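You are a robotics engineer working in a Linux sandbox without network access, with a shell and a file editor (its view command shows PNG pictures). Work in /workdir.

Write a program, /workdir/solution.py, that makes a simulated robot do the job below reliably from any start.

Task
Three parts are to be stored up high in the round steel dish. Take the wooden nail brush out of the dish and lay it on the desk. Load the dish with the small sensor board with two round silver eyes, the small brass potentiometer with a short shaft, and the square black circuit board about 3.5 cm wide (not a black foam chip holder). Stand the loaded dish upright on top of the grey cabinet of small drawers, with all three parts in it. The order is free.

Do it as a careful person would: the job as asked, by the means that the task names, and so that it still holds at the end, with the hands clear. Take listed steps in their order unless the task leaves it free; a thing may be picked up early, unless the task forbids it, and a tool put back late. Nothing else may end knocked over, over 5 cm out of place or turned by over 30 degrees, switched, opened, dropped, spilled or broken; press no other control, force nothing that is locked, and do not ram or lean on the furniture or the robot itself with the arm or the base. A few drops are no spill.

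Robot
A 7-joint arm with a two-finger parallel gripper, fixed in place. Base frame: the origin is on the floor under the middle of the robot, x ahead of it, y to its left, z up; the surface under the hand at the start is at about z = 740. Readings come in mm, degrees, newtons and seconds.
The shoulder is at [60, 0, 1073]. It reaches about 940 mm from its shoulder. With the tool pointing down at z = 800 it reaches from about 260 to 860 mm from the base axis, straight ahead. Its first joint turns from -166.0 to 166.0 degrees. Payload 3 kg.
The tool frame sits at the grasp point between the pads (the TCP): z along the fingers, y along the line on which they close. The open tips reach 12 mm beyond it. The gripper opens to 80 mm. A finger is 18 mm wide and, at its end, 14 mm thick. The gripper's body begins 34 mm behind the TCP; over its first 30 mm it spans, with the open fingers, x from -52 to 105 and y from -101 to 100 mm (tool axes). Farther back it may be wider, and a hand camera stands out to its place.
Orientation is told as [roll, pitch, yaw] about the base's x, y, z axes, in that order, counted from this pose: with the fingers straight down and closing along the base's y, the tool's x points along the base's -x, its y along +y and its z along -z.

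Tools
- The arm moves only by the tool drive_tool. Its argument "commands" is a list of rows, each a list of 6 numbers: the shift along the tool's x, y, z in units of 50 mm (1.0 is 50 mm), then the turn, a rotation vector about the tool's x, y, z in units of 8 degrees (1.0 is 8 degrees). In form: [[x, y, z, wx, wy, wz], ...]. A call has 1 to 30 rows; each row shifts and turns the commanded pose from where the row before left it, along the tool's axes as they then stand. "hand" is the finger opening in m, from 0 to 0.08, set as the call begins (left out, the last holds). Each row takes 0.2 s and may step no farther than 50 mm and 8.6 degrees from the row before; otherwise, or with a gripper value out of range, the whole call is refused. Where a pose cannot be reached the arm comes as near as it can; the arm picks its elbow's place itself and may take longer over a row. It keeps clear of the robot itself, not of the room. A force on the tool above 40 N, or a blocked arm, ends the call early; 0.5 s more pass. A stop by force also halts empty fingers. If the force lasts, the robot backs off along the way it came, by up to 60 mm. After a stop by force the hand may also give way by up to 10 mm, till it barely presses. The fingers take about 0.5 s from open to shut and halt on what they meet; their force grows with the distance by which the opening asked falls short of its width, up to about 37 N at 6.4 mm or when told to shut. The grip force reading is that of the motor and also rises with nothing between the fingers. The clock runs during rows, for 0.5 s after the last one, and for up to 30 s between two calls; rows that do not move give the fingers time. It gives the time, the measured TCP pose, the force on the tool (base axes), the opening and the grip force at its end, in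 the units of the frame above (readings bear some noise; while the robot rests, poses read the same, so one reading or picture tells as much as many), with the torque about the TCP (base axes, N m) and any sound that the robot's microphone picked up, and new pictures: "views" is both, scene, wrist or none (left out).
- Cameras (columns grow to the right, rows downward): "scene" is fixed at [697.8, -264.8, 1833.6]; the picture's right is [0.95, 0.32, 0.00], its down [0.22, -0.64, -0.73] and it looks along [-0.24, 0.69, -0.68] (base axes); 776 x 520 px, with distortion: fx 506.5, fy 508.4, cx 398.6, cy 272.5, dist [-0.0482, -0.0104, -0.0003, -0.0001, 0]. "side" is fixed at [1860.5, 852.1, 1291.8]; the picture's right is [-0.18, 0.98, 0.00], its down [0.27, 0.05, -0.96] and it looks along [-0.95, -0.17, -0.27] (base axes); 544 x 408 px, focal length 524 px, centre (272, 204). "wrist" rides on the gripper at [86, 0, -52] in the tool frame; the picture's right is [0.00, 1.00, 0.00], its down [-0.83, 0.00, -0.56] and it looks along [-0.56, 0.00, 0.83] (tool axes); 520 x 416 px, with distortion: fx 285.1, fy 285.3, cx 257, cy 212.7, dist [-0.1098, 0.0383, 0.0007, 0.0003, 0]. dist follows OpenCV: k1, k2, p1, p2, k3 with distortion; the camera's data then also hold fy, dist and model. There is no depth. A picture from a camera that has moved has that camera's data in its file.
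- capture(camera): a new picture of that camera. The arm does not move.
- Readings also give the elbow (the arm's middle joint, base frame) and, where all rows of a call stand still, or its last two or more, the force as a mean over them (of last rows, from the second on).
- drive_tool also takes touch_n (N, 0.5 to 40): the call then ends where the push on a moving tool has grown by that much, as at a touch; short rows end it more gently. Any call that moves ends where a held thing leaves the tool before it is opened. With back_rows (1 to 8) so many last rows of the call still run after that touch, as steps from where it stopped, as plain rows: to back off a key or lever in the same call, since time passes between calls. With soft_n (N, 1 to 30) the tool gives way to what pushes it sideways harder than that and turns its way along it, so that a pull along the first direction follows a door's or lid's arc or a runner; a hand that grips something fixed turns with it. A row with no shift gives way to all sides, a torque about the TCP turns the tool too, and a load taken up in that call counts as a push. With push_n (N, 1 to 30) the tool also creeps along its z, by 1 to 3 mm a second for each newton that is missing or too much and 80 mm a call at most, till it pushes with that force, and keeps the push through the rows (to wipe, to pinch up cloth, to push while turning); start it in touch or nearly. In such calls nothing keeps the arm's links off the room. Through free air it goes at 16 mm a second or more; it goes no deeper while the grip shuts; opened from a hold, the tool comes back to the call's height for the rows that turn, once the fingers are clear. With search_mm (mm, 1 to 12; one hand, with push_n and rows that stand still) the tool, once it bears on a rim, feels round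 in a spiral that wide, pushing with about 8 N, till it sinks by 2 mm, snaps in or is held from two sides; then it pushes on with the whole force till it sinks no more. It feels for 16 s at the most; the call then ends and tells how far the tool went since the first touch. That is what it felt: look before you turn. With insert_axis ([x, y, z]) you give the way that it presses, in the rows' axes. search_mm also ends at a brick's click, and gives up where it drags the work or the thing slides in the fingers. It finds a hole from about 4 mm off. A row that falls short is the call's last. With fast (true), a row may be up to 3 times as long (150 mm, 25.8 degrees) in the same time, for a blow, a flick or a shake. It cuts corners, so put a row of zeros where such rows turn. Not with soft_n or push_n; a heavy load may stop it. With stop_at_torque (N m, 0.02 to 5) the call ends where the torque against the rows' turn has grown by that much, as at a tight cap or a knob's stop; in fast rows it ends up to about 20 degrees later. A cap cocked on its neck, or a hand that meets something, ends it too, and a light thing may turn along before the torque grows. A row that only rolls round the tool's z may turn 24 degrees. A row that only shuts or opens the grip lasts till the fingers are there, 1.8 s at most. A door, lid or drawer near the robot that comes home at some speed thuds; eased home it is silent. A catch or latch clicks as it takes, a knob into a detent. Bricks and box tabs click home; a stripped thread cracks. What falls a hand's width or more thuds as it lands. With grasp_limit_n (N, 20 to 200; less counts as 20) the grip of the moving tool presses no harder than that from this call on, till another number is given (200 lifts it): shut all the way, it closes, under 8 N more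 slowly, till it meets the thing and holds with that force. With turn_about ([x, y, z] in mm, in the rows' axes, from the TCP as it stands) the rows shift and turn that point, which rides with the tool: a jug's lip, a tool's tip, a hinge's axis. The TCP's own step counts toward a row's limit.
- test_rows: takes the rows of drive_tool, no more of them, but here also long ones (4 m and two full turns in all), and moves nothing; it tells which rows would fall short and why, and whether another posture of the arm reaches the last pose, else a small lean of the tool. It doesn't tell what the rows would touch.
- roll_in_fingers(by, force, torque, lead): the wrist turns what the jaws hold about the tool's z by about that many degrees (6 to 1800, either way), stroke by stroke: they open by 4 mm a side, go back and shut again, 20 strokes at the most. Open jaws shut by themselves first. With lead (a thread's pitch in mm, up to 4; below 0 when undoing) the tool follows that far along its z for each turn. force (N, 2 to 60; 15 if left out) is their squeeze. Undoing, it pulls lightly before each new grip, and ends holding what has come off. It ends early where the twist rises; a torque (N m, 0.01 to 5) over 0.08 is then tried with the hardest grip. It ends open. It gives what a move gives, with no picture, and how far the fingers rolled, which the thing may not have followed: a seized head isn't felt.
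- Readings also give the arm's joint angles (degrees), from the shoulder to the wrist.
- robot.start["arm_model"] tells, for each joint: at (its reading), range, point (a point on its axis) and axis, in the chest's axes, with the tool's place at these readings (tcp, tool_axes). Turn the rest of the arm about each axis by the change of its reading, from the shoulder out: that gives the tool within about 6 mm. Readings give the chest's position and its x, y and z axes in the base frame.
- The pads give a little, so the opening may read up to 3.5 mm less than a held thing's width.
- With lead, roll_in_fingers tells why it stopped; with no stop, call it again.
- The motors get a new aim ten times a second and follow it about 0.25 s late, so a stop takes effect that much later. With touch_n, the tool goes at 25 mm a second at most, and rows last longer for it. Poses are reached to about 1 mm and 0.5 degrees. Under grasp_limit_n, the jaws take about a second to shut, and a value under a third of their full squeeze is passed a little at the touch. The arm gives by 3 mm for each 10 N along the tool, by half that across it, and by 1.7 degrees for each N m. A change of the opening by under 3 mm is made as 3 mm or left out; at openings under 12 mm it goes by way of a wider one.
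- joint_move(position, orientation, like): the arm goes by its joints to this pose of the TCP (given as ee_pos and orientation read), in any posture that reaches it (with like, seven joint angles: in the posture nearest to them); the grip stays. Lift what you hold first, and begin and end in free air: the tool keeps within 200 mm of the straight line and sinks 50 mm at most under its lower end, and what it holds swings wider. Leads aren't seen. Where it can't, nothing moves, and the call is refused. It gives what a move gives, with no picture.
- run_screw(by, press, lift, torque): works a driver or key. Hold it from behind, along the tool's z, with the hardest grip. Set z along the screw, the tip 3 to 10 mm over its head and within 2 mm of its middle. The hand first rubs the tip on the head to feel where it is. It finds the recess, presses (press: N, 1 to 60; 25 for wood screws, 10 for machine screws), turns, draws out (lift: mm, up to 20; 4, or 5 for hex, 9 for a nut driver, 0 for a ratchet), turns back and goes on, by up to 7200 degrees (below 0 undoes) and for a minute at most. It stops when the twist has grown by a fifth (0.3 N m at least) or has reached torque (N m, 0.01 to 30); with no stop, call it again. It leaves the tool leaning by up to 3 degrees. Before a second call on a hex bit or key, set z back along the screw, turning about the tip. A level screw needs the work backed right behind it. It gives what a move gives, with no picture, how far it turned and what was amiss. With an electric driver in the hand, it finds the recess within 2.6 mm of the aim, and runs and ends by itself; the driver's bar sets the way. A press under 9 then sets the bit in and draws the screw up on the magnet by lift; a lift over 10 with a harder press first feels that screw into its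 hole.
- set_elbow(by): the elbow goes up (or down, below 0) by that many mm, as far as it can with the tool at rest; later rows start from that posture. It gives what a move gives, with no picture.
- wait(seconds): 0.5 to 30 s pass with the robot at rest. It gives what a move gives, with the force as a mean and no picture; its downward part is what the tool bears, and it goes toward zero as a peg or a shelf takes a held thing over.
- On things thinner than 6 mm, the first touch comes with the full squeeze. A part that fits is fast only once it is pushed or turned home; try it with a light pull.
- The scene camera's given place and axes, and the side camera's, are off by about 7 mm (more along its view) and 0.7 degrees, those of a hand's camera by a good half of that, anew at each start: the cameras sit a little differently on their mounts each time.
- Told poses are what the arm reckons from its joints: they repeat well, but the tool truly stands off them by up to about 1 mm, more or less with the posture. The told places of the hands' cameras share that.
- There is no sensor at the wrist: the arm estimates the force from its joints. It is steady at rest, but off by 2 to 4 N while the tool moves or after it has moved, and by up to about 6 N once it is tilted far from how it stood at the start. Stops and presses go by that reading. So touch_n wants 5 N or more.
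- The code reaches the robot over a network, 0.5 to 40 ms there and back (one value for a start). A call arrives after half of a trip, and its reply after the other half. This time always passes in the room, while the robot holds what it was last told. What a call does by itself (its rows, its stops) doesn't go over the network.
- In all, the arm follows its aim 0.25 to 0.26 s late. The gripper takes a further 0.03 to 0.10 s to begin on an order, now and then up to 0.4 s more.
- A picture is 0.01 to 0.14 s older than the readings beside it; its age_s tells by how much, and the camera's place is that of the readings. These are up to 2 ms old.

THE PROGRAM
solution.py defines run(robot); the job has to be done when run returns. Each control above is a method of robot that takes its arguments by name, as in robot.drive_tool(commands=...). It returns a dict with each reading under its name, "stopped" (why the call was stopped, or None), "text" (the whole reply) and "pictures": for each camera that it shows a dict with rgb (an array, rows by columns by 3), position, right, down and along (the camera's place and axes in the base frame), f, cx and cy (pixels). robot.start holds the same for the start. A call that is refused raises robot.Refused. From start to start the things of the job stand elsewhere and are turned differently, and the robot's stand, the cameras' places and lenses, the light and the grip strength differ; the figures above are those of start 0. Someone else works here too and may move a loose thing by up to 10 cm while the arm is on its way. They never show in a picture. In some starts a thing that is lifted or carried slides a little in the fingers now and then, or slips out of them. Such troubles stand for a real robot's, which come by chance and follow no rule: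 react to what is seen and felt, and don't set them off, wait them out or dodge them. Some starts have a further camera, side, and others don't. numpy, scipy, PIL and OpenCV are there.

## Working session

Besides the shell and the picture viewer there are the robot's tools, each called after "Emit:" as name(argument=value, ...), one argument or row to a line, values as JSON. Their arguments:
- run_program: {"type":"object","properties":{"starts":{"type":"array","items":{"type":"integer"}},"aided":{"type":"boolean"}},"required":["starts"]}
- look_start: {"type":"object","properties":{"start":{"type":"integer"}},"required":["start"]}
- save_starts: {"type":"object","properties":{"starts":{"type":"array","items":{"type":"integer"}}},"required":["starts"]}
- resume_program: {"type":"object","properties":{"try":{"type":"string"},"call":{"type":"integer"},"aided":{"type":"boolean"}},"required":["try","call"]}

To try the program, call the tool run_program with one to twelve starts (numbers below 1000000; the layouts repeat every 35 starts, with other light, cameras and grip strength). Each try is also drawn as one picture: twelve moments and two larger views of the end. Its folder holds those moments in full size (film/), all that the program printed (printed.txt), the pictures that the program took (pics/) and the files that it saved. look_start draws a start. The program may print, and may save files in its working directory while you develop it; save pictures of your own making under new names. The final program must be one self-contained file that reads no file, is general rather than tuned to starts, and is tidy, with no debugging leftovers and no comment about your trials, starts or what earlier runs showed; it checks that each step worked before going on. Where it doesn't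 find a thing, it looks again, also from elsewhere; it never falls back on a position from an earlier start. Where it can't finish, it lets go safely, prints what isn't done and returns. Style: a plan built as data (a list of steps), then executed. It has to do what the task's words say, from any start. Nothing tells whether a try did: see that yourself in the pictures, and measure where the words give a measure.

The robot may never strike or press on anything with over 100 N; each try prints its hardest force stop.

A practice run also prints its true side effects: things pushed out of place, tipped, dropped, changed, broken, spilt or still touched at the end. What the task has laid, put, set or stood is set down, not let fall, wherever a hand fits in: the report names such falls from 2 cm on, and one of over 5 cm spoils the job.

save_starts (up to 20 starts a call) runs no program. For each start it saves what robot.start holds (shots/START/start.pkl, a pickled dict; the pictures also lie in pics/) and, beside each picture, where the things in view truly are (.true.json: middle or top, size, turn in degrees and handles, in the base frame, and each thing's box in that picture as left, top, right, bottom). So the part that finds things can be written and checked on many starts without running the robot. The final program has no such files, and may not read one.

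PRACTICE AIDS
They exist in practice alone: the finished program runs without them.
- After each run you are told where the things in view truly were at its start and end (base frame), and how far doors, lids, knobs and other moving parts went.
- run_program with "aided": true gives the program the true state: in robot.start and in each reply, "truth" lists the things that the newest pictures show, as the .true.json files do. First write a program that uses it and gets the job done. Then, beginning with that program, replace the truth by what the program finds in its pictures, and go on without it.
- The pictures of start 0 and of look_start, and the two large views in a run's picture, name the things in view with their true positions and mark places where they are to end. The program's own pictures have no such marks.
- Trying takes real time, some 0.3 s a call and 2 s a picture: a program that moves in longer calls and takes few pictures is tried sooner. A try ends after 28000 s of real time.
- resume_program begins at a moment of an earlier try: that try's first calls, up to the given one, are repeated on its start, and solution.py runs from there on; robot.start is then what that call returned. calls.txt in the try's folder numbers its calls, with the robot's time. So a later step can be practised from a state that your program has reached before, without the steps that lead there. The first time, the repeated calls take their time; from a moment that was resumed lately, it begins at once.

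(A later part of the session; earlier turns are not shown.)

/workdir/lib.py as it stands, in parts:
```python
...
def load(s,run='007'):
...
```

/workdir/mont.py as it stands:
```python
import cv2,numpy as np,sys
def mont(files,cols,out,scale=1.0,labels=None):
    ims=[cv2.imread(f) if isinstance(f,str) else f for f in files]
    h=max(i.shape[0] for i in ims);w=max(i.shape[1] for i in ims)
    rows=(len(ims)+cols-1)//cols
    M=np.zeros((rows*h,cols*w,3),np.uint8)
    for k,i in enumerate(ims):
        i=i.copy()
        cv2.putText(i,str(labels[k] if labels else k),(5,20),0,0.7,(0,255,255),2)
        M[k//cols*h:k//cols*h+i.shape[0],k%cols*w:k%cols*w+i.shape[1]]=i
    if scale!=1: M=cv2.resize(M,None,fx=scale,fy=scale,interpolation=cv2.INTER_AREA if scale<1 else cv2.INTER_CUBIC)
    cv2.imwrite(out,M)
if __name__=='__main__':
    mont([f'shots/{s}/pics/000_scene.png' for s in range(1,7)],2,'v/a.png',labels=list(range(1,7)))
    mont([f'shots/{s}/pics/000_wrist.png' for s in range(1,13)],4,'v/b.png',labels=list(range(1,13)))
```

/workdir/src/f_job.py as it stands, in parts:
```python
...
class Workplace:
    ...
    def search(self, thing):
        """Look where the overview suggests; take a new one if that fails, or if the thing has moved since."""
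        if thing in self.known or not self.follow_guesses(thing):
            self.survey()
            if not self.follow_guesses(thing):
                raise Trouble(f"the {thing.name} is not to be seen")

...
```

```bash
cd /workdir && cat src/b_arm.py src/c_view.py src/d_desk.py; ls runs/032_start132 runs/032_start132/pics | head -80; cat runs/032_start132/printed.txt; cat lib.py debug.py
```

```text
# ---------------------------------------------------------------- the arm

class Kinematics:
    """Judges poses by the elbow-up posture that reaches them."""

    LIMITS = np.array([[-155, 155], [-90, 90], [-1, 1], [38, 170], [-75, 75], [7, 165], [-195, 105]])
    MARGINS = np.array([20, 15, 0.5, 18, 35, 14, 25])

    def __init__(self, start):
        model, chest = start["arm_model"], np.array(start["chest position"])
        self.at = np.array(model["at"])
        self.pivots = np.array(model["point"]) + chest
        self.axes = np.array(model["axis"]) / np.linalg.norm(model["axis"], axis=1)[:, None]
        self.tcp = np.array(model["tcp"]) + chest
        self.tool = np.array(model["tool_axes"]).T
        self.shoulder = self.pivots[0]

    def bearing(self, point):
        offset = np.asarray(point)[..., :2] - self.shoulder[:2]
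        return np.degrees(np.arctan2(offset[..., 1], offset[..., 0]))

    def radius(self, point):
        return np.linalg.norm(np.asarray(point)[..., :2] - self.shoulder[:2], axis=-1)

    def unwound(self, pose):
        """The pose with its yaw counted the way that the last joint can turn to it."""
        pose = np.array(pose, float)
        middle = self.bearing(pose) + 45
        pose[..., 5] = middle + (pose[..., 5] - middle + 180) % 360 - 180
        return pose

    def between(self, first, last, count):
        """Poses from first to last, on an arc round the shoulder."""
        ends = self.unwound([first, last])
        ends[:, :2] = np.column_stack([self.radius(ends), self.bearing(ends)])
        poses = np.linspace(ends[0], ends[1], count + 1)
        poses[:, :2] = self.shoulder[:2] + poses[:, :1] * heading(poses[:, 1])[:, :2]
        return poses

    def forward(self, joints):
        """The TCP's places, the tool's axes and the Jacobians for many postures."""
        turn, shift = np.tile(np.eye(3), (len(joints), 1, 1)), np.zeros((len(joints), 3))
        pivots, axes = [], []
        for pivot, axis, angle in zip(self.pivots, self.axes, np.radians(joints - self.at).T):
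            pivots.append(turn @ pivot + shift)
            axes.append(turn @ axis)
            turn = turn @ Rotation.from_rotvec(angle[:, None] * axis).as_matrix()
            shift = pivots[-1] - turn @ pivot
        place = turn @ self.tcp + shift
        columns = [np.hstack([np.cross(a, place - p) / 300, a]) for a, p in zip(axes, pivots)]
        return place, turn @ self.tool, np.stack(columns, -1)

    def strain(self, poses, slack=0.0):
        """0 for an easy pose, more near a joint's limit or a straight wrist, infinite out of reach."""
        poses = self.unwound(np.atleast_2d(poses))
        joints = np.tile([0.0, 25, 0, 105, 0, 50, 0], (len(poses), 1))
        joints[:, 0] = self.bearing(poses)
        joints[:, 6] = joints[:, 0] - poses[:, 5]
        wanted = axes_of(poses)
        for _ in range(16):
            place, axes, jacobian = self.forward(joints)
            jacobian[:, :, 2] = 0
            twist = Rotation.from_matrix(wanted @ axes.transpose(0, 2, 1)).as_rotvec()
            error = np.hstack([(poses[:, :3] - place) / 300, twist])
            normal = jacobian @ jacobian.transpose(0, 2, 1) + 1e-3 * np.eye(6)
            step = jacobian.transpose(0, 2, 1) @ np.linalg.solve(normal, error[..., None])
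            joints += np.degrees(step[..., 0]).clip(-25, 25)
        room = (np.minimum(joints - self.LIMITS[:, 0], self.LIMITS[:, 1] - joints) + slack) / self.MARGINS
        reached = (np.abs(error).max(1) < 0.004) & (room.min(1) > 0)
        return np.where(reached, ((1 - room.clip(0, 1)) ** 2).sum(1), np.inf)


class Arm:
    """Moves and grips, each checked against the readings."""

    REST = [0.0] * 6

    def __init__(self, robot):
        self.robot = robot
        self.reply = robot.start
        self.model = Kinematics(robot.start)
        self.holding = False

    @property
    def pose(self):
        return self.model.unwound(self.reply["ee_pos"] + self.reply["orientation"])

    @property
    def width(self):
        return self.reply["width"]

    def drive(self, rows, **options):
        """Run the rows; True if a touch ended them."""
        for first in range(0, len(rows), 30):
            self.reply = self.robot.drive_tool(commands=rows[first:first + 30], **options)
            stopped = self.reply["stopped"] or ""
            if self.holding and ("left the tool" in stopped or self.width < 0.6):
                self.holding = False
                raise Trouble("it slipped out of the fingers")
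            if stopped or "out of reach" in self.reply["text"]:
                return bool(stopped)
        return False

    @staticmethod
    def rows_through(poses):
        back = axes_of(poses).transpose(0, 2, 1)
        shifts = back[:-1] @ np.diff(poses[:, :3], axis=0)[..., None]
        turns = Rotation.from_matrix(back[:-1] @ axes_of(poses[1:])).as_rotvec(degrees=True)
        return np.hstack([shifts[..., 0] / 50, turns / 8]).tolist()

    def rows_to(self, pose, step):
        way = self.model.between(self.pose, pose, 20)
        fastest = 20 * np.linalg.norm(np.diff(way[:, :3], axis=0), axis=1).max()
        count = 1 + int(max(fastest / step, np.abs(way[-1, 3:] - way[0, 3:]).sum() / min(7.5, step / 4)))
        return self.rows_through(self.model.between(self.pose, pose, count))

    def can_follow(self, poses):
        """Ask the robot itself, which also knows of its own body."""
        some = np.unique(np.linspace(0, len(poses) - 1, 31).round().astype(int))
        return "short by" not in self.robot.test_rows(commands=self.rows_through(poses[some]))["text"]

    def move(self, pose, step=40.0):
        """Go through free air to the pose."""
        if self.drive(self.rows_to(pose, step) + [self.REST]):
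            raise Trouble("the arm met something on its way")
        if np.linalg.norm(self.pose[:3] - pose[:3]) > 8:
            raise Trouble("the arm fell short of its aim")

    def feel(self, pose):
        """Creep to the pose, slowest at the end; True if the tool touched something on the way."""
        way = self.model.between(self.pose, pose, 400)
        left = np.linalg.norm(way[:, :3] - pose[:3], axis=1)
        rows_left = np.ceil(np.minimum(left, 20) / 1.1 + np.maximum(left - 20, 0) / 3.5 - 1e-6)
        return self.drive(self.rows_through(way[np.diff(rows_left, prepend=np.inf) < 0]), touch_n=6.5)

    def set_fingers(self, opening):
        self.holding = False
        if all(self.drive([self.REST] * 3, hand=float(np.clip(opening, 0, OPEN)) / 1000) for _ in range(3)):
            raise Trouble("the fingers are blocked")

    def raise_elbow(self):
        """Bring a drifted elbow back up, which keeps the wrist from flipping over."""
        joints = self.reply["joint angles"]
        if abs(joints[2] * np.sin(np.radians(joints[1]))) > 3 or abs(joints[2]) > 45:
            self.reply = self.robot.set_elbow(by=150)



# ---------------------------------------------------------------- pictures

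def colour_channels(rgb):
    """Warmth (red over blue), tint (green over the others) and brightness, all as logarithms."""
    log = np.log(blur(rgb, 0.7) + 8)
    red, green, blue = log.transpose(2, 0, 1)
    return np.dstack([red - blue, green - 0.55 * red - 0.45 * blue, log.mean(2)])


def wood_colour(rgb):
    """The colour channels of the desk: the commonest bright and warm colour in the picture."""
    pixels = colour_channels(rgb).reshape(-1, 3)
    pixels = pixels[np.abs(pixels[:, 1] - 0.035) < 0.06]
    votes, edges = np.histogram(pixels[:, 0], 65, (0.25, 0.9), weights=np.exp(2 * pixels[:, 2]))
    warmth = edges[np.argmax(ndimage.gaussian_filter1d(votes, 4) * np.exp(5 * edges[1:]))]
    pixels = pixels[np.abs(pixels[:, 0] - warmth) < 0.06]
    return np.median(pixels[pixels[:, 2] > np.median(pixels[:, 2])], axis=0)


class View:
    """An undistorted picture with its camera, and what each pixel looks like."""

    BORDER = 20

    def __init__(self, picture, wood):
        axes = np.column_stack([picture[name] for name in ("right", "down", "along")])
        self.axes = Rotation.from_matrix(axes).as_matrix()
        self.place = np.array(picture["position"], float)
        lens = np.array([[picture["f"], 0, picture["cx"]], [0, picture.get("fy", picture["f"]), picture["cy"]],
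                         [0, 0, 1.0]])
        self.lens = lens + [[0, 0, self.BORDER], [0, 0, self.BORDER], [0, 0, 0]]
        rows, cols = picture["rgb"].shape[:2]
        maps = cv2.initUndistortRectifyMap(lens, np.array(picture.get("dist", np.zeros(5)), float), None, self.lens,
                                           (cols + 2 * self.BORDER, rows + 2 * self.BORDER), cv2.CV_32FC1)
        self.rgb = cv2.remap(picture["rgb"], *maps, cv2.INTER_CUBIC, borderMode=cv2.BORDER_REPLICATE)
        self.seen = (cv2.remap(np.ones((rows, cols), np.float32), *maps, cv2.INTER_LINEAR) > 0.99).astype(np.float32)
        self.colour = colour_channels(self.rgb)
        light = self.colour[..., 2]
        self.detail = blur(np.abs(blur(light, 0.6) - blur(light, 1.8)), 1.5)
        self.looks = self.classify(wood)

    def classify(self, wood):
        """Compare each pixel with the wood round about it, which follows shadows and sheen."""
        overall = change = self.colour - wood
        for tolerance in ([0.13, 0.05, 0.8], [0.09, 0.05, 0.5], [0.08, 0.05, 0.4]):
            bare = cv2.erode((np.abs(change) < tolerance).all(2).astype(np.float32), np.ones((7, 7)))
            weighted = np.dstack([self.colour * bare[..., None], bare])
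            coarse = cv2.resize(weighted, None, fx=0.25, fy=0.25, interpolation=cv2.INTER_AREA)
            local = cv2.resize(blur(coarse, 3) + 0.03 * blur(coarse, 12), bare.shape[::-1])
            change = self.colour - (local[..., :3] + 0.001 * wood) / (local[..., 3:] + 0.001)
        warmth, tint, light = change.transpose(2, 0, 1)
        solid = np.maximum.reduce([ramp(-warmth, 0.07, 0.25), ramp(warmth, 0.12, 0.3), ramp(-light, 0.35, 0.85),
                                   ramp(np.abs(tint), 0.05, 0.11)])
        return {"solid": solid, "wood": 1 - solid, "lit wood": (1 - solid) * (overall[..., 2] > -0.55),
                "brass": ramp(warmth, 0.08, 0.3) * ramp(tint, 0.0, 0.07), "rough": ramp(self.detail, 0.012, 0.045),
                "beech": ramp(overall[..., 0], -0.12, 0.33) * (1 - ramp(np.abs(overall[..., 1]), 0.07, 0.13))}

    def pixels(self, points):
        ray = (points - self.place) @ self.axes @ self.lens.T
        return ray[..., :2] / np.maximum(ray[..., 2:], 1e-3)

    def share_seen(self, points):
        return ndimage.map_coordinates(self.seen, self.pixels(points)[:, ::-1].T, order=0).mean()

    def hide(self, corners):
        """Leave out what lies behind this convex body."""
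        outline = cv2.convexHull(self.pixels(corners).clip(-3000, 3000).astype(np.int32))
        cv2.fillConvexPoly(self.seen, outline, 0)

    def cast(self, points, z):
        """Where the points are seen against the level plane at z."""
        ray = points - self.place
        return self.place[:2] + ray[..., :2] * (z - self.place[2]) / ray[..., 2:]

    def warp(self, grid, z):
        """The homography from a grid's cells, at the height z, to the pixels."""
        to_world = np.array([[grid.step, 0, grid.origin[0]], [0, grid.step, grid.origin[1]], [0, 0, z]])
        to_world[:, 2] -= self.place
        return self.lens @ self.axes.T @ to_world

    def flatten(self, image, grid, z):
        """The image as it falls on the level plane at z."""
        return cv2.warpPerspective(image, self.warp(grid, z), (grid.size, grid.size),
                                   flags=cv2.INTER_LINEAR | cv2.WARP_INVERSE_MAP)

    def edges(self, grid, z):
        """The colour's slope on the level plane at z: its square, and that as a vector with its angle doubled."""
        pixel = np.linalg.norm(self.place - np.r_[grid.middle, z]) / self.lens[0, 0] / grid.step
        flat = blur(self.flatten(blur(self.colour, min(1.0, 0.5 / pixel)), grid, z), max(0.8, 0.7 * pixel))
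        dy, dx = np.array(np.gradient(flat, axis=(0, 1))) * max(1, pixel)
        return (dx * dx + dy * dy).sum(2), np.dstack([(dx * dx - dy * dy).sum(2), 2 * (dx * dy).sum(2)])


def first_sight(robot):
    """The views of the start, each with the wood colour that it shows round about the place under the hand."""
    under, views = Grid(robot.start["ee_pos"], 260, 4.0), []
    for name in ("scene", "wrist"):
        view = View(robot.start["pictures"][name], np.zeros(3))
        view.looks = view.classify(wood_colour(view.flatten(view.rgb * view.seen[..., None], under, DESK_Z)))
        views.append(view)
    return views


def mount_shift(views, pose, opening):
    """How far the hand camera sits from its told place, in its own axes, judged by the two dark finger pads."""
    view, backlit = views[-1], np.max([view.colour[..., 2] for view in views], 0)
    pads = in_base(pose, [PAD_MIDDLE * (1, side, 1) + (0, side * opening / 2, 0) for side in (-1, 1)])
    across = []
    for col, row in np.rint(view.pixels(pads)).astype(int):
        window = backlit[row - 60:row + 61, col - 60:col + 61]
        dark = blur(ramp(np.percentile(window, 70) - window, 0.35, 0.6), 13)[30:-30, 30:-30]
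        down, right = ndimage.center_of_mass(np.maximum(dark - 0.93 * dark.max(), 1e-9))
        ray = view.axes @ np.linalg.solve(view.lens, [col - 30 + right, row - 30 + down, 1])
        across.append(np.eye(3) - np.outer(ray, ray) / (ray @ ray))
    place = np.linalg.solve(across[0] + across[1], across[0] @ pads[0] + across[1] @ pads[1])
    return ((place - view.place) @ view.axes).clip(-12, 12)


# ---------------------------------------------------------------- the desk and the room above it

def finger_points(opening, sides=(-1, 1)):
    """Points on the fingers, in the tool's frame."""
    return np.vstack([lattice((-9, 0, 9), side * (opening / 2 + np.linspace(inner, outer, 3)), [z]) for side in sides
                      for z, inner, outer in ((TIP, 0, 14), (-2, 0, 16), (-16, 4, 27), (-30, 10, 40))])


def hand_points(opening):
    """Points on the underside of the fingers, the gripper's body, its camera and the wrist."""
    return np.vstack([
        finger_points(opening),
        lattice(np.linspace(-27, 27, 4), np.linspace(-94, 94, 13), [-34]),
        lattice((-33, -11, 11, 33), (-101, 101), [-40]),
        lattice((-52, -40), (-22, 0, 22), [-42]),
        lattice((75, 94), (-22, 0, 22), [-46]), lattice([106], (-22, 0, 22), [-55]),
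        110 * heading(np.arange(0, 360, 30.0)) - 140 * UP])


class Relief:
    """Heights over the desk, to judge how near a pose comes to things."""

    MARGINS = (3, 8, 16)
    WEIGHTS = (0.3, 0.08, 0.02)

    def __init__(self, grid, heights):
        grown = [cv2.dilate(heights.astype(np.float32), disc(margin / grid.step)) for margin in self.MARGINS]
        self.grid, self.tops = grid, [np.where(layer > 0, DESK_Z + layer, -np.inf) for layer in grown]

    def crowding(self, points):
        """A cost for each set of points: 0 if all are well clear, high if any is inside something."""
        cells = self.grid.cells(points)
        depths = [top[cells] - points[..., 2] for top in self.tops]
        nearness = sum(weight * ramp(depth, -margin, 8).sum(-1)
                       for depth, margin, weight in zip(depths, self.MARGINS, self.WEIGHTS))
        return nearness + 3 * ramp(depths[0], 0, 8).max(-1)


def bare_wood(grid, views, share):
    """The largest stretch of the desk's plane that this share of the views shows as wood."""
    wood = sum(view.flatten(view.looks["lit wood"] * view.seen, grid, DESK_Z) for view in views)
    seen = sum(view.flatten(view.seen, grid, DESK_Z) for view in views)
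    labels, count = ndimage.label(ndimage.binary_opening(wood > share * np.maximum(seen, 1), np.ones((9, 9))))
    if not count:
        raise Trouble("the desk is not in sight")
    return labels == 1 + np.argmax(np.bincount(labels.ravel())[1:])


class Desk:
    """The desk's outline, where it is bare, and the space above it that the pictures have shown to be empty."""

    LEVELS = np.r_[np.arange(0, 72, 4), np.arange(80, 330, 20)].astype(float)
    LOW = LEVELS < 72

    def __init__(self, grid, views):
        self.grid = grid
        corners = cv2.boxPoints(cv2.minAreaRect(grid.points()[bare_wood(grid, views, 0.55)].astype(np.float32)))
        self.top = grid.draw([corners])
        self.middle = grid.draw([0.72 * corners + 0.28 * corners.mean(0)]) > 0.5
        self.core = cv2.erode(self.top, disc(2)) > 0.5
        self.inner = ndimage.distance_transform_edt(self.core) * grid.step > 45
        away, self.nearest = ndimage.distance_transform_edt(~self.core, return_indices=True)
        self.away = away * grid.step
        self.empty = np.zeros((len(self.LEVELS), grid.size, grid.size), bool)
        self.doubtful, self.bare = np.zeros_like(self.empty), np.zeros_like(self.core)

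    def carve(self, view):
        """All that lies on a line of sight to bare wood is empty; what lies beside the desk is disregarded."""
        over = cv2.warpPerspective(self.core.astype(np.float32), view.warp(self.grid, DESK_Z), view.seen.shape[::-1])
        view.looks["solid"] = over * view.looks["solid"] + 0.35 * (1 - over)
        wood = cv2.erode((view.looks["wood"] > 0.6) * view.seen, np.ones((2, 2)))
        self.bare |= ndimage.binary_erosion(view.flatten(wood, self.grid, DESK_Z + 4) > 0.7, disc(2))
        layers = np.dstack([wood, over * view.seen])
        for empty, doubtful, level in zip(self.empty, self.doubtful, DESK_Z + self.LEVELS):
            if level < view.place[2] - 40:
                flat = view.flatten(layers, self.grid, level) > 0.7
                empty |= flat[..., 0]
                doubtful |= flat[..., 1]

    def clear(self, sighting):
        """Take a thing of known shape out of the record of unknown ones."""
        footprint = self.grid.draw([sighting.corners()])
        self.empty[:, cv2.dilate(footprint, disc(2)) > 0.5] = True
        self.bare |= cv2.dilate(footprint, disc(4)) > 0.5

    def heights(self):
        """How high unknown things may stand or hang over each cell; beyond the edge, as high as at the edge."""
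        tops = np.r_[self.LEVELS, self.LEVELS[-1]].astype(np.float32)
        standing = tops[np.cumprod(~self.empty, 0, dtype=np.uint8).sum(0)]
        hanging = ((self.doubtful & ~self.empty)[self.LOW] * tops[1:][self.LOW, None, None]).max(0)
        return np.maximum(standing, hanging * self.inner)[tuple(self.nearest)] * (self.away < 200)
runs/032_start132:
calls.txt
film
film.png
pics
printed.txt
solution.py

runs/032_start132/pics:
000_scene.json
000_scene.png
000_side.json
000_side.png
000_wrist.json
000_wrist.png
005_wrist.json
005_wrist.png
009_wrist.json
009_wrist.png
014_wrist.json
014_wrist.png
019_wrist.json
019_wrist.png
027_wrist.json
027_wrist.png
034_wrist.json
034_wrist.png
038_wrist.json
038_wrist.png
042_wrist.json
042_wrist.png
045_wrist.json
045_wrist.png
049_wrist.json
049_wrist.png
054_wrist.json
054_wrist.png
058_wrist.json
058_wrist.png
062_wrist.json
062_wrist.png
068_wrist.json
068_wrist.png
086_wrist.json
086_wrist.png
093_wrist.json
093_wrist.png
098_wrist.json
098_wrist.png
104_wrist.json
104_wrist.png
113_wrist.json
113_wrist.png
123_wrist.json
123_wrist.png
128_wrist.json
128_wrist.png
139_wrist.json
139_wrist.png
147_wrist.json
147_wrist.png
158_wrist.json
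158_wrist.png
162_wrist.json
162_wrist.png
168_wrist.json
168_wrist.png
176_wrist.json
176_wrist.png
186_wrist.json
186_wrist.png
190_wrist.json
190_wrist.png
195_wrist.json
195_wrist.png
217_wrist.json
217_wrist.png
Done: the brush lies on the desk and the loaded dish stands on the cabinet.
import glob,pickle,time,sys
exec(''.join(open(f).read() for f in sorted(glob.glob('/workdir/src/[a-e]_*.py'))))
from mont import mont
def data(s,run='007'):
    return pickle.load(open(f'/workdir/runs/{run}_start{s}/data.pkl','rb'))
def bgr(x): return np.ascontiguousarray(x[...,::-1])
def grey(x,lo=0,hi=1): return cv2.cvtColor((ramp(x,lo,hi)*255).astype(np.uint8),cv2.COLOR_GRAY2BGR)
def load(s,run='007'):
    d=data(s,run); L=d['log']; wood=wood_colour(np.vstack([l['pic']['rgb'] for l in L[:5]])); vs=[View(l['pic'],wood) for l in L]
    e=mount_shift(vs[:5],L[4]['pose'],L[4]['width'])
    for v,l in zip(vs,L):
        v.place=v.place+v.axes@e; v.name=l['name']; v.pose=l['pose']
        for side in (-1,1): v.hide(in_base(l['pose'],finger_points(l['width'],[side])*[1.3,1,1]))
    K=Kinematics(d['start']); desk=Desk(Grid(K.shoulder,REACH+140,4.0),vs[:5])
    for v in vs: desk.carve(v)
    d['desk']=desk
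    return d,vs,e
def inframe(v,img,c,yaw,z,half,step):
    g=Grid(c,half*1.42,step); f=v.flatten(img,g,z); n=g.size//2
    M=cv2.getRotationMatrix2D((n,n),yaw,1); f=cv2.warpAffine(f,M,(g.size,g.size)); k=int(half/step)
    return f[n-k:n+k+1,n-k:n+k+1]
def views_of(run):
    d=pickle.load(open(f'/workdir/runs/{run}/data.pkl','rb')); out=[]
    for (pic,pose,w),held in d['pics']:
        v=View(pic,d['wood']); v.place=v.place+v.axes@d['mount']; v.pose=pose
        for side in (-1,1): v.hide(in_base(pose,finger_points(w,[side])*(1.4,1,1)))
        out.append(v)
    return d,out
def fake_job(run,n=6):
    G={}; exec(''.join(open(f).read() for f in sorted(glob.glob('/workdir/src/[a-z]_*.py'))),G)
    d=pickle.load(open(f'/workdir/runs/{run}/data.pkl','rb'))
    class R: start=d['start']
    j=G['Job'](R); j.wood,j.mount=d['wood'],d['mount']
    j.overview=[j.view_from(*p) for p,h in d['pics'][:n]]; j.desk=G['Desk'](j.grid,j.overview[:6])
    for v in j.overview: j.desk.carve(v)
    p=d['pics'][n-1][0]; j.arm.reply=dict(ee_pos=list(p[1][:3]),orientation=list(p[1][3:]),width=p[2])
    return G,j,d


# ---- development logging (not part of the final program)
import pickle, time
_LOG, _REC = [], []
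def _say(job, *a): _LOG.append('%6.1f ' % job.arm.reply['t'] + ' '.join(str(x) for x in a))
def _r(x, n=0): return np.round(x, n).tolist() if n else np.rint(x).astype(int).tolist()
def _wrap(cls, name, fmt):
    f = getattr(cls, name)
    def g(self, *a, **k):
        try: out = f(self, *a, **k)
        except Exception as e:
            _say(_J[0], name, 'RAISED', repr(e), _r(_J[0].arm.pose), _r(_J[0].arm.reply['joint angles']), _J[0].arm.reply.get('stopped')); raise
        m = fmt(self, out, *a, **k)
        if m: _say(_J[0], name, m)
        return out
    setattr(cls, name, g)
_J = []
_S = lambda s: None if s is None else (_r(s.place), round(float(s.yaw)), round(s.score, 2)) + tuple(f'F{i}' for t in (BRUSH,) + PARTS for i, f in enumerate(t.fallen) if f is s.shape)
_wrap(Workplace, 'spot', lambda j, o, t, *a: f'{t.name} {_S(o)}')
_wrap(Workplace, 'confirm', lambda j, o, t: f'{t.name} {_r(o,1)} {_S(j.known[t])}')
_wrap(Workplace, 'guesses', lambda j, o, t, *a: f'{t.name} {[_r(p[:2]) for p in o]}')
_wrap(Workplace, 'contents', lambda j, o: (_REC.append(('cover', len(_PICS) - 1, j.known[DISH].place, o)), f'{o.sum()*4} new {(o & ~ndimage.binary_dilation(j.cover, disc(2))).sum()*4}')[1])
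_wrap(Workplace, 'go_to_best', lambda j, o, p, c, **k: f'{_r(j.arm.pose)} cost {c[o]:.1f} q {_r(j.arm.reply["joint angles"])}')
_wrap(Workplace, 'route_to', lambda j, o, *a: 'NONE' if o is None else f'via {[_r(p[:3]) for p in o[:-1]]}' if len(o) > 1 else '')
_wrap(Workplace, 'survey', lambda j, o: f'mount {_r(j.mount,1)}')
_wrap(Arm, 'feel', lambda a, o, p: f'{o} at {_r(a.pose[:3],1)} aim {_r(p[:3],1)} F {a.reply["ft_force"]} w {a.width}')
_wrap(Arm, 'set_fingers', lambda a, o, w: f'{w:.0f} -> {a.width}')
_wrap(Arm, 'can_follow', lambda a, o, p: '' if o else 'NO')
_wrap(Job, 'lay_over', lambda j, o: f'{_r(j.arm.pose)} F {j.arm.reply["ft_force"]} w {j.arm.width}')
_wrap(Arm, 'move', lambda *a, **k: '')
_wrap(Job, 'grasps', lambda j, o, t: (_REC.append(('grasp', len(_PICS) - 1, t.name, j.known[t].place, j.reliefs(without=t)[0].tops[0].astype(np.float16), o[0][np.argmin(o[2])], o[1][np.argmin(o[2])], o[2].min())), '')[1])
_PICS = []
_wrap(Workplace, 'picture', lambda j, o: (_PICS.append((o, j.arm.holding)), f'#{len(_PICS)-1}')[1])
_init = Job.__init__
def _init2(self, robot): _init(self, robot); _J.append(self)
Job.__init__ = _init2
_run = run
class _Spy:
    def __init__(self, robot): self._r = robot
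    def __getattr__(self, name):
        f = getattr(self._r, name)
        if name not in ('drive_tool', 'set_elbow', 'joint_move'): return f
        def g(**k):
            o = f(**k)
            if o['stopped'] and not ('touch_n' in k and 'as was asked' in o['stopped']) or 'thud' in o['text'] or 'sound' in o['text']:
                _LOG.append('%6.1f STOP %s %s | %s' % (o['t'], name, {a: b for a, b in k.items() if a != 'commands'}, (o['stopped'] or '')[:90] + ' | ' + ' '.join(l for l in o['text'].splitlines() if 'thud' in l or 'sound' in l)[:90]))
            return o
        return g
def run(robot):
    robot = _Spy(robot)
    t = time.process_time()
    try: _run(robot)
    finally:
        j = _J[0]; _LOG.append('cpu %.0f' % (time.process_time() - t))
        open('log.txt', 'w').write('\n'.join(_LOG) + '\n')
        pickle.dump(dict(pics=_PICS, rec=_REC, wood=j.wood, mount=j.mount, start=dict(robot.start)), open('data.pkl', 'wb'))
```

```bash
cd /workdir && sed -n 120,165p runs/032_start132/calls.txt | cut -c1-220
```

```text
120 201.1 s test_rows
121 204.9 s drive_tool
122 204.9 s capture
123 206.7 s drive_tool
124 212.3 s drive_tool
125 213.3 s drive_tool
126 214.4 s drive_tool
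127 216.1 s drive_tool
128 216.6 s test_rows
129 218.2 s drive_tool
130 219.0 s set_elbow
131 219.0 s capture
132 222.8 s test_rows
133 224.4 s drive_tool
134 225.2 s set_elbow
135 225.3 s capture
136 228.0 s test_rows
137 229.9 s drive_tool
138 230.8 s set_elbow
139 231.9 s drive_tool
140 231.9 s capture
141 233.8 s drive_tool
142 239.9 s drive_tool
143 241.5 s drive_tool
144 243.0 s drive_tool
145 246.3 s test_rows
146 250.2 s drive_tool
147 250.2 s capture
148 251.9 s drive_tool
149 257.9 s drive_tool
150 258.9 s drive_tool
151 260.2 s drive_tool
152 261.9 s drive_tool
153 262.5 s test_rows
154 264.1 s drive_tool
155 264.9 s set_elbow
156 264.9 s capture
157 266.9 s test_rows
158 268.7 s drive_tool
159 269.5 s set_elbow
160 269.5 s capture
161 271.5 s test_rows
162 275.1 s drive_tool
163 276.2 s drive_tool
164 276.2 s capture
165 278.6 s drive_tool
```

```bash
cd /workdir && cat > t23.py <<'E'
from lib import *
ims=[cv2.imread(f'runs/032_start132/pics/{n}_wrist.png') for n in ('128','139','147','158')]
ims=[cv2.resize(i,None,fx=1.6,fy=1.6,interpolation=cv2.INTER_CUBIC) for i in ims]
mont(ims,2,'v/a.png',1)
E
python3 t23.py
```

```text
(no output)
```

View /workdir/v/a.png

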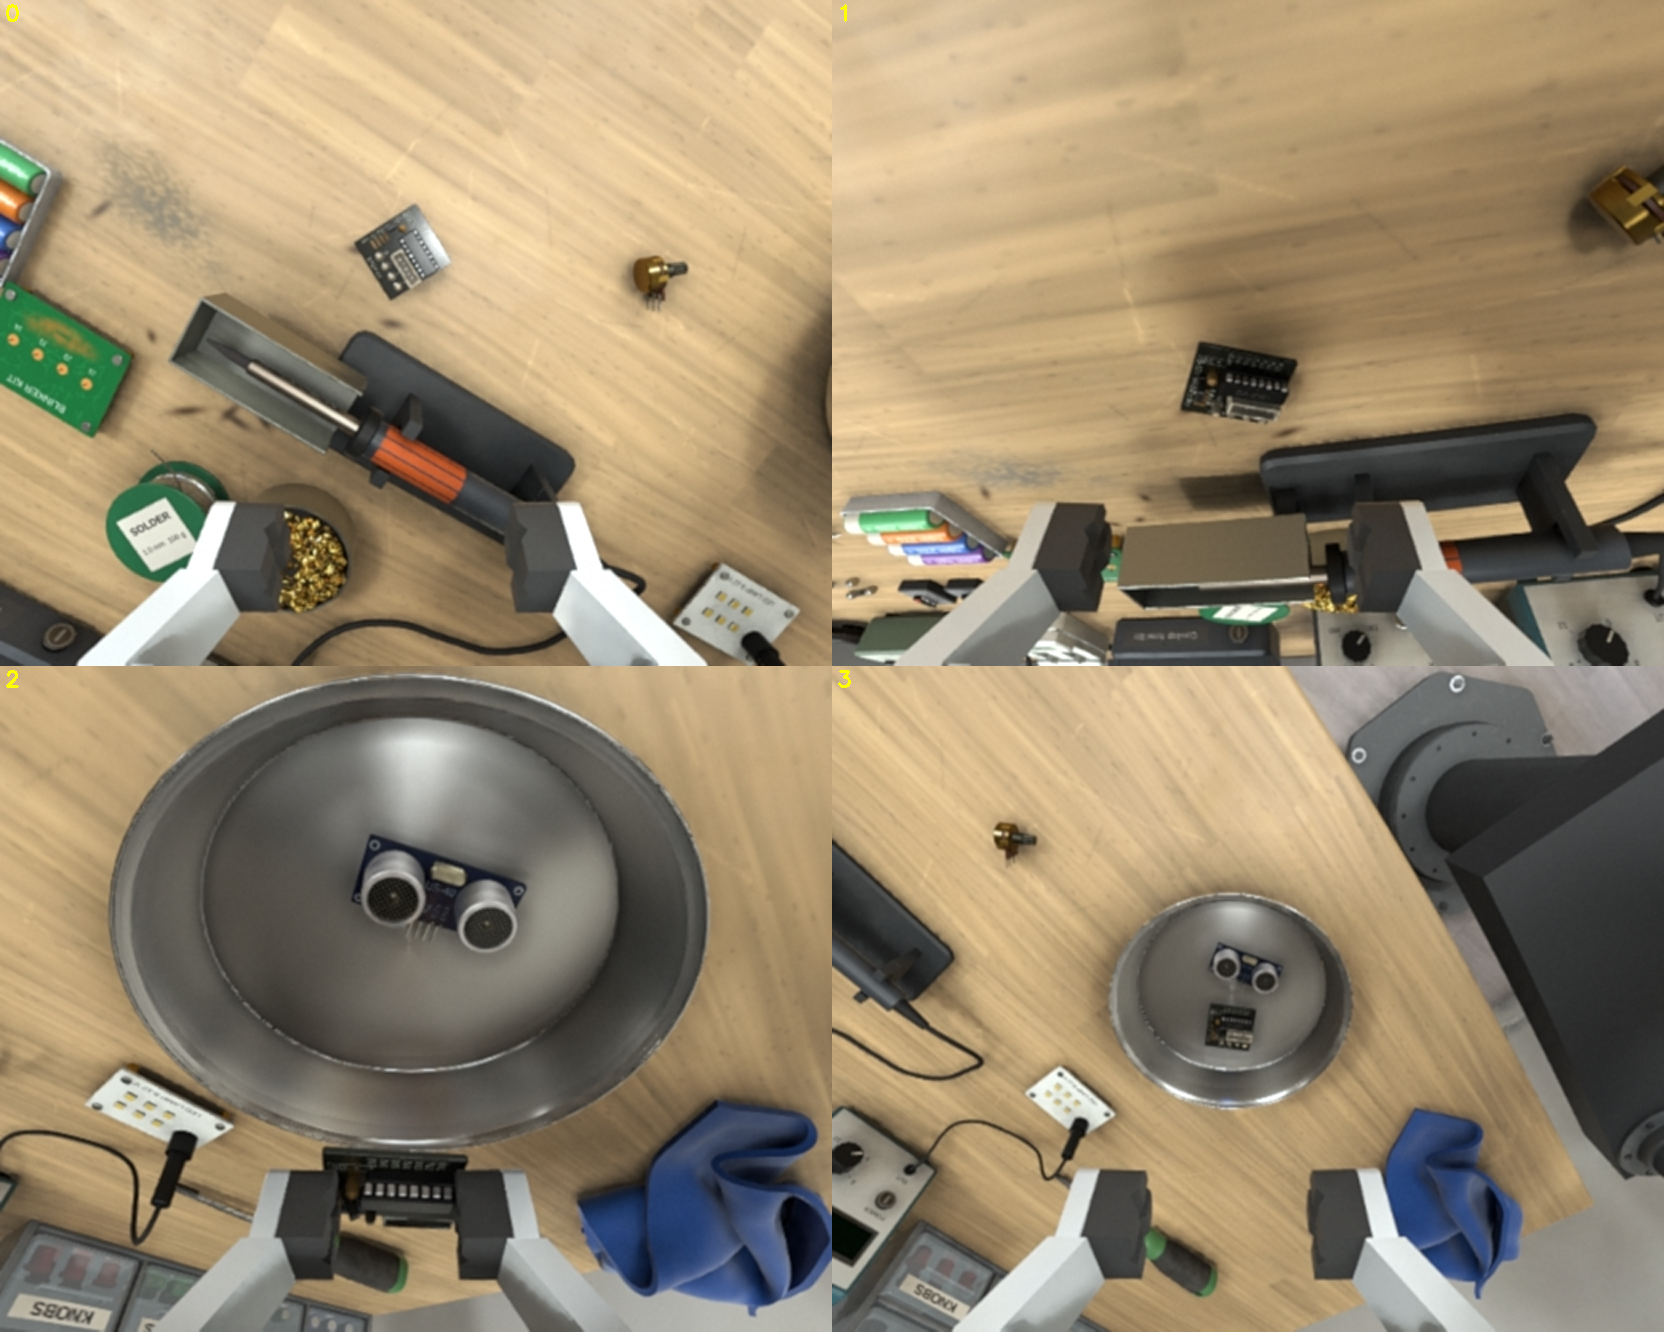

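```bash
cd /workdir && cat > t23.py <<'E'
from lib import *
R='runs/032_start132/pics/'
c=[('128',252,157),('139',255,240),('147',247,325),('158',248,225)]
ims=[]
for n,x,y in c:
    i=cv2.imread(R+n+'_wrist.png'); h=55 if n in('139','147') else 38
    p=i[y-h:y+h,x-h:x+h]; p=cv2.resize(p,(560,560),interpolation=cv2.INTER_CUBIC)
    ims.append((255*(p/255.)**0.55).astype(np.uint8))
mont(ims,2,'v/a.png',1)
E
python3 t23.py; grep -l -i jumper shots/*/pics/*.true.json | head -3; python3 - <<'E'
import json,glob
f=sorted(glob.glob('/workdir/shots/*/pics/*wrist*.true.json'))
for g in f[:40]:
    d=json.load(open(g))
    L=d if isinstance(d,list) else d.get('things',d)
    for t in L:
        if 'jumper' in json.dumps(t) or 'driver' in json.dumps(t): print(g,json.dumps(t)[:500])
E
```

```text
/workdir/shots/0/pics/000_wrist.true.json {"name": "stepper driver board", "centre": [607.0, 328.0, 744.0], "size": [32.0, 34.0, 9.0], "yaw": 161.0, "tilt": 0, "foot_top_z": [740.0, 749.0], "box": [223, 236, 237, 247]}
/workdir/shots/1/pics/000_wrist.true.json {"name": "stepper driver board", "centre": [830.0, 328.0, 744.0], "size": [32.0, 34.0, 9.0], "yaw": -173.0, "tilt": 0, "foot_top_z": [740.0, 749.0], "box": [203, 330, 215, 337]}
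/workdir/shots/10/pics/000_wrist.true.json {"name": "stepper driver board", "centre": [509.0, 315.0, 744.0], "size": [32.0, 34.0, 9.0], "yaw": 46.0, "tilt": 0, "foot_top_z": [740.0, 749.0], "box": [253, 166, 274, 185]}
/workdir/shots/11/pics/000_wrist.true.json {"name": "stepper driver board", "centre": [560.0, 269.0, 744.0], "size": [32.0, 34.0, 9.0], "yaw": -121.0, "tilt": 0, "foot_top_z": [740.0, 749.0], "box": [167, 282, 182, 293]}
/workdir/shots/12/pics/000_wrist.true.json {"name": "stepper driver board", "centre": [804.0, 302.0, 744.0], "size": [32.0, 34.0, 9.0], "yaw": -46.0, "tilt": 0, "foot_top_z": [740.0, 749.0], "box": [227, 303, 241, 312]}
/workdir/shots/13/pics/000_wrist.true.json {"name": "stepper driver board", "centre": [512.0, 316.0, 744.0], "size": [32.0, 34.0, 9.0], "yaw": -98.0, "tilt": 0, "foot_top_z": [740.0, 749.0], "box": [228, 212, 241, 223]}
/workdir/shots/14/pics/000_wrist.true.json {"name": "stepper driver board", "centre": [604.0, 335.0, 744.0], "size": [32.0, 34.0, 9.0], "yaw": -57.0, "tilt": 0, "foot_top_z": [740.0, 749.0], "box": [183, 269, 200, 280]}
/workdir/shots/15/pics/000_wrist.true.json {"name": "stepper driver board", "centre": [675.0, 317.0, 744.0], "size": [32.0, 34.0, 9.0], "yaw": 84.0, "tilt": 0, "foot_top_z": [740.0, 749.0], "box": [303, 183, 319, 198]}
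/workdir/shots/16/pics/000_wrist.true.json {"name": "stepper driver board", "centre": [587.0, 414.0, 744.0], "size": [32.0, 34.0, 9.0], "yaw": -19.0, "tilt": 0, "foot_top_z": [740.0, 749.0], "box": [227, 202, 244, 216]}
/workdir/shots/17/pics/000_wrist.true.json {"name": "stepper driver board", "centre": [410.0, 272.0, 744.0], "size": [32.0, 34.0, 9.0], "yaw": -140.0, "tilt": 0, "foot_top_z": [740.0, 749.0], "box": [154, 124, 176, 146]}
/workdir/shots/18/pics/000_wrist.true.json {"name": "stepper driver board", "centre": [324.0, 430.0, 744.0], "size": [32.0, 34.0, 9.0], "yaw": -155.0, "tilt": 0, "foot_top_z": [740.0, 749.0], "box": [224, 103, 246, 124]}
/workdir/shots/19/pics/000_wrist.true.json {"name": "stepper driver board", "centre": [596.0, 273.0, 744.0], "size": [32.0, 34.0, 9.0], "yaw": -46.0, "tilt": 0, "foot_top_z": [740.0, 749.0], "box": [307, 153, 328, 173]}
/workdir/shots/2/pics/000_wrist.true.json {"name": "stepper driver board", "centre": [696.0, 496.0, 744.0], "size": [32.0, 34.0, 9.0], "yaw": 168.0, "tilt": 0, "foot_top_z": [740.0, 749.0], "box": [370, 217, 386, 229]}
/workdir/shots/20/pics/000_wrist.true.json {"name": "stepper driver board", "centre": [531.0, 473.0, 744.0], "size": [32.0, 34.0, 9.0], "yaw": -38.0, "tilt": 0, "foot_top_z": [740.0, 749.0], "box": [247, 176, 267, 194]}
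/workdir/shots/21/pics/000_wrist.true.json {"name": "stepper driver board", "centre": [336.0, -568.0, 744.0], "size": [32.0, 34.0, 9.0], "yaw": -68.0, "tilt": 0, "foot_top_z": [740.0, 749.0], "box": [208, 183, 227, 201]}
/workdir/shots/22/pics/000_wrist.true.json {"name": "stepper driver board", "centre": [497.0, 440.0, 744.0], "size": [32.0, 34.0, 9.0], "yaw": -34.0, "tilt": 0, "foot_top_z": [740.0, 749.0], "box": [388, 134, 408, 154]}
/workdir/shots/23/pics/000_wrist.true.json {"name": "stepper driver board", "centre": [485.0, -542.0, 744.0], "size": [32.0, 34.0, 9.0], "yaw": -125.0, "tilt": 0, "foot_top_z": [740.0, 749.0], "box": [61, 133, 79, 152]}
/workdir/shots/24/pics/000_wrist.true.json {"name": "stepper driver board", "centre": [550.0, 358.0, 744.0], "size": [32.0, 34.0, 9.0], "yaw": -97.0, "tilt": 0, "foot_top_z": [740.0, 749.0], "box": [236, 202, 251, 214]}
/workdir/shots/25/pics/000_wrist.true.json {"name": "stepper driver board", "centre": [508.0, 477.0, 744.0], "size": [32.0, 34.0, 9.0], "yaw": 124.0, "tilt": 0, "foot_top_z": [740.0, 749.0], "box": [416, 129, 435, 150]}
/workdir/shots/26/pics/000_wrist.true.json {"name": "stepper driver board", "centre": [-11.0, -568.0, 744.0], "size": [32.0, 34.0, 9.0], "yaw": 104.0, "tilt": 0, "foot_top_z": [740.0, 749.0], "box": [151, 11, 174, 35]}
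/workdir/shots/27/pics/000_wrist.true.json {"name": "stepper driver board", "centre": [465.0, 486.0, 744.0], "size": [32.0, 34.0, 9.0], "yaw": -26.0, "tilt": 0, "foot_top_z": [740.0, 749.0], "box": [291, 106, 312, 127]}
/workdir/shots/28/pics/000_wrist.true.json {"name": "stepper driver board", "centre": [630.0, 314.0, 744.0], "size": [32.0, 34.0, 9.0], "yaw": -98.0, "tilt": 0, "foot_top_z": [740.0, 749.0], "box": [197, 278, 208, 286]}
/workdir/shots/29/pics/000_wrist.true.json {"name": "stepper driver board", "centre": [620.0, 448.0, 744.0], "size": [32.0, 34.0, 9.0], "yaw": -48.0, "tilt": 0, "foot_top_z": [740.0, 749.0], "box": [394, 170, 412, 187]}
/workdir/shots/3/pics/000_wrist.true.json {"name": "stepper driver board", "centre": [732.0, 385.0, 744.0], "size": [32.0, 34.0, 9.0], "yaw": 53.0, "tilt": 0, "foot_top_z": [740.0, 749.0], "box": [256, 294, 270, 303]}
/workdir/shots/30/pics/000_wrist.true.json {"name": "stepper driver board", "centre": [683.0, 293.0, 744.0], "size": [32.0, 34.0, 9.0], "yaw": -91.0, "tilt": 0, "foot_top_z": [740.0, 749.0], "box": [214, 293, 224, 300]}
/workdir/shots/31/pics/000_wrist.true.json {"name": "stepper driver board", "centre": [733.0, 380.0, 744.0], "size": [32.0, 34.0, 9.0], "yaw": -5.0, "tilt": 0, "foot_top_z": [740.0, 749.0], "box": [277, 209, 291, 220]}
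/workdir/shots/32/pics/000_wrist.true.json {"name": "stepper driver board", "centre": [763.0, -162.0, 744.0], "size": [32.0, 34.0, 9.0], "yaw": -83.0, "tilt": 0, "foot_top_z": [740.0, 749.0], "box": [292, 269, 303, 278]}
/workdir/shots/33/pics/000_wrist.true.json {"name": "stepper driver board", "centre": [733.0, 322.0, 744.0], "size": [32.0, 34.0, 9.0], "yaw": -80.0, "tilt": 0, "foot_top_z": [740.0, 749.0], "box": [209, 250, 222, 261]}
/workdir/shots/34/pics/000_wrist.true.json {"name": "stepper driver board", "centre": [347.0, 395.0, 744.0], "size": [32.0, 34.0, 9.0], "yaw": 112.0, "tilt": 0, "foot_top_z": [740.0, 749.0], "box": [349, -6, 360, -1]}
/workdir/shots/35/pics/000_wrist.true.json {"name": "stepper driver board", "centre": [607.0, 328.0, 744.0], "size": [32.0, 34.0, 9.0], "yaw": 161.0, "tilt": 0, "foot_top_z": [740.0, 749.0], "box": [224, 209, 241, 223]}
/workdir/shots/36/pics/000_wrist.true.json {"name": "stepper driver board", "centre": [830.0, 328.0, 744.0], "size": [32.0, 34.0, 9.0], "yaw": -173.0, "tilt": 0, "foot_top_z": [740.0, 749.0], "box": [255, 234, 270, 246]}
/workdir/shots/37/pics/000_wrist.true.json {"name": "stepper driver board", "centre": [696.0, 496.0, 744.0], "size": [32.0, 34.0, 9.0], "yaw": 168.0, "tilt": 0, "foot_top_z": [740.0, 749.0], "box": [429, 184, 447, 197]}
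/workdir/shots/38/pics/000_wrist.true.json {"name": "stepper driver board", "centre": [732.0, 385.0, 744.0], "size": [32.0, 34.0, 9.0], "yaw": 53.0, "tilt": 0, "foot_top_z": [740.0, 749.0], "box": [216, 309, 230, 318]}
/workdir/shots/39/pics/000_wrist.true.json {"name": "stepper driver board", "centre": [229.0, -633.0, 744.0], "size": [32.0, 34.0, 9.0], "yaw": 40.0, "tilt": 0, "foot_top_z": [740.0, 749.0]}
/workdir/shots/4/pics/000_wrist.true.json {"name": "stepper driver board", "centre": [229.0, -633.0, 744.0], "size": [32.0, 34.0, 9.0], "yaw": 40.0, "tilt": 0, "foot_top_z": [740.0, 749.0], "box": [120, 66, 144, 92]}
/workdir/shots/40/pics/000_wrist.true.json {"name": "stepper driver board", "centre": [598.0, 481.0, 744.0], "size": [32.0, 34.0, 9.0], "yaw": -173.0, "tilt": 0, "foot_top_z": [740.0, 749.0], "box": [393, 106, 410, 122]}
/workdir/shots/41/pics/000_wrist.true.json {"name": "stepper driver board", "centre": [400.0, -288.0, 744.0], "size": [32.0, 34.0, 9.0], "yaw": -14.0, "tilt": 0, "foot_top_z": [740.0, 749.0], "box": [205, 105, 225, 125]}
/workdir/shots/42/pics/000_wrist.true.json {"name": "stepper driver board", "centre": [246.0, -381.0, 744.0], "size": [32.0, 34.0, 9.0], "yaw": 51.0, "tilt": 0, "foot_top_z": [740.0, 749.0], "box": [127, 8, 150, 36]}
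/workdir/shots/43/pics/000_wrist.true.json {"name": "stepper driver board", "centre": [238.0, -639.0, 744.0], "size": [32.0, 34.0, 9.0], "yaw": -113.0, "tilt": 0, "foot_top_z": [740.0, 749.0], "box": [41, 32, 60, 59]}
/workdir/shots/44/pics/000_wrist.true.json {"name": "stepper driver board", "centre": [233.0, -568.0, 744.0], "size": [32.0, 34.0, 9.0], "yaw": -24.0, "tilt": 0, "foot_top_z": [740.0, 749.0], "box": [82, 8, 103, 34]}
```

View /workdir/v/a.png

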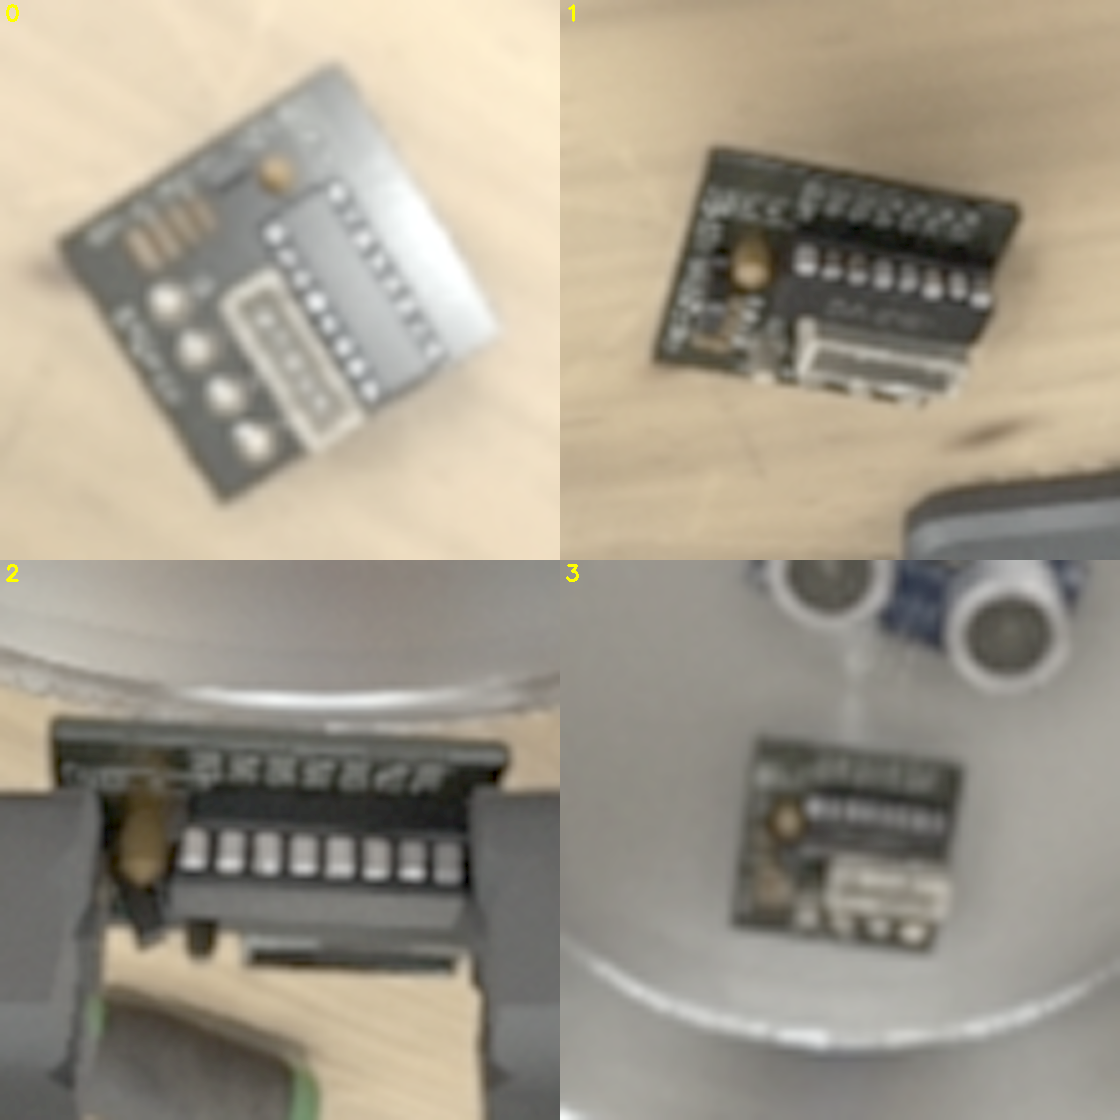

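```bash
cd /workdir && cat > t24.py <<'E'
import glob,re,ast
for f in sorted(glob.glob('runs/0[12]*_start*/log.txt')):
    L=open(f).read().splitlines(); last=None
    for i,l in enumerate(L):
        if 'go_to_best [' in l: last=l
        if 'confirm black board' in l:
            m=re.search(r'go_to_best (\[.*?\]) cost ([\d.]+)',last); p=ast.literal_eval(m.group(1))
            s=ast.literal_eval(l[l.index('(['):]); rel=(p[5]-s[1]+45)%180-45
            w=[x for x in L[i:i+6] if 'set_fingers 0' in x]
            cross=rel>45; ask=rel-90*cross
            if cross or abs(ask)>6 or abs(p[4])>4: print(f[5:-8],'lay',int(f.split('start')[1].split('/')[0])%35,'cross' if cross else '     ','askew',ask,'pitch',p[4],'cost',m.group(2),w[0].split('->')[1] if w else '', s[3:] )
E
python3 t24.py; grep -c 'confirm black board' runs/0[12]*/log.txt | awk -F: '{s+=$2} END{print s}'
```

```text
014_start2 lay 2       askew 0 pitch 15 cost 7.6  21.4 ()
015_start2 lay 2 cross askew 2 pitch -10 cost 4.6  31.0 ()
015_start4 lay 4       askew -15 pitch 20 cost 7.3  4.3 ()
015_start4 lay 4 cross askew 2 pitch 0 cost 2.7  31.0 ()
017_start36 lay 1       askew 0 pitch 15 cost 4.4  32.8 ()
017_start40 lay 5 cross askew -2 pitch 0 cost 3.1  30.8 ()
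017_start41 lay 6       askew 0 pitch 5 cost 2.1  32.8 ()
017_start47 lay 12       askew 0 pitch 10 cost 3.2  32.9 ()
023_start27 lay 27 cross askew 15 pitch -5 cost 6.7  28.4 ()
023_start27 lay 27 cross askew 17 pitch 0 cost 5.4  31.0 ()
025_start58 lay 23       askew -15 pitch 0 cost 2.5  33.0 ()
026_start106 lay 1       askew 0 pitch -15 cost 4.6  32.8 ()
026_start107 lay 2 cross askew 0 pitch -10 cost 6.4  31.0 ()
026_start110 lay 5       askew -15 pitch 0 cost 1.7  32.8 ()
026_start111 lay 6       askew -15 pitch 5 cost 3.4  21.3 ()
026_start112 lay 7       askew 0 pitch -5 cost 1.7  32.6 ()
027_start112 lay 7       askew 1 pitch -5 cost 1.7  32.6 ()
028_start111 lay 6       askew -15 pitch 5 cost 3.4  21.3 ()
028_start117 lay 12       askew 0 pitch 10 cost 3.3  32.8 ()
029_start115 lay 10 cross askew 0 pitch 0 cost 3.6  31.0 ()
029_start121 lay 16       askew -15 pitch 0 cost 2.4  33.0 ()
029_start128 lay 23       askew -15 pitch 0 cost 2.5  33.0 ()
90
```

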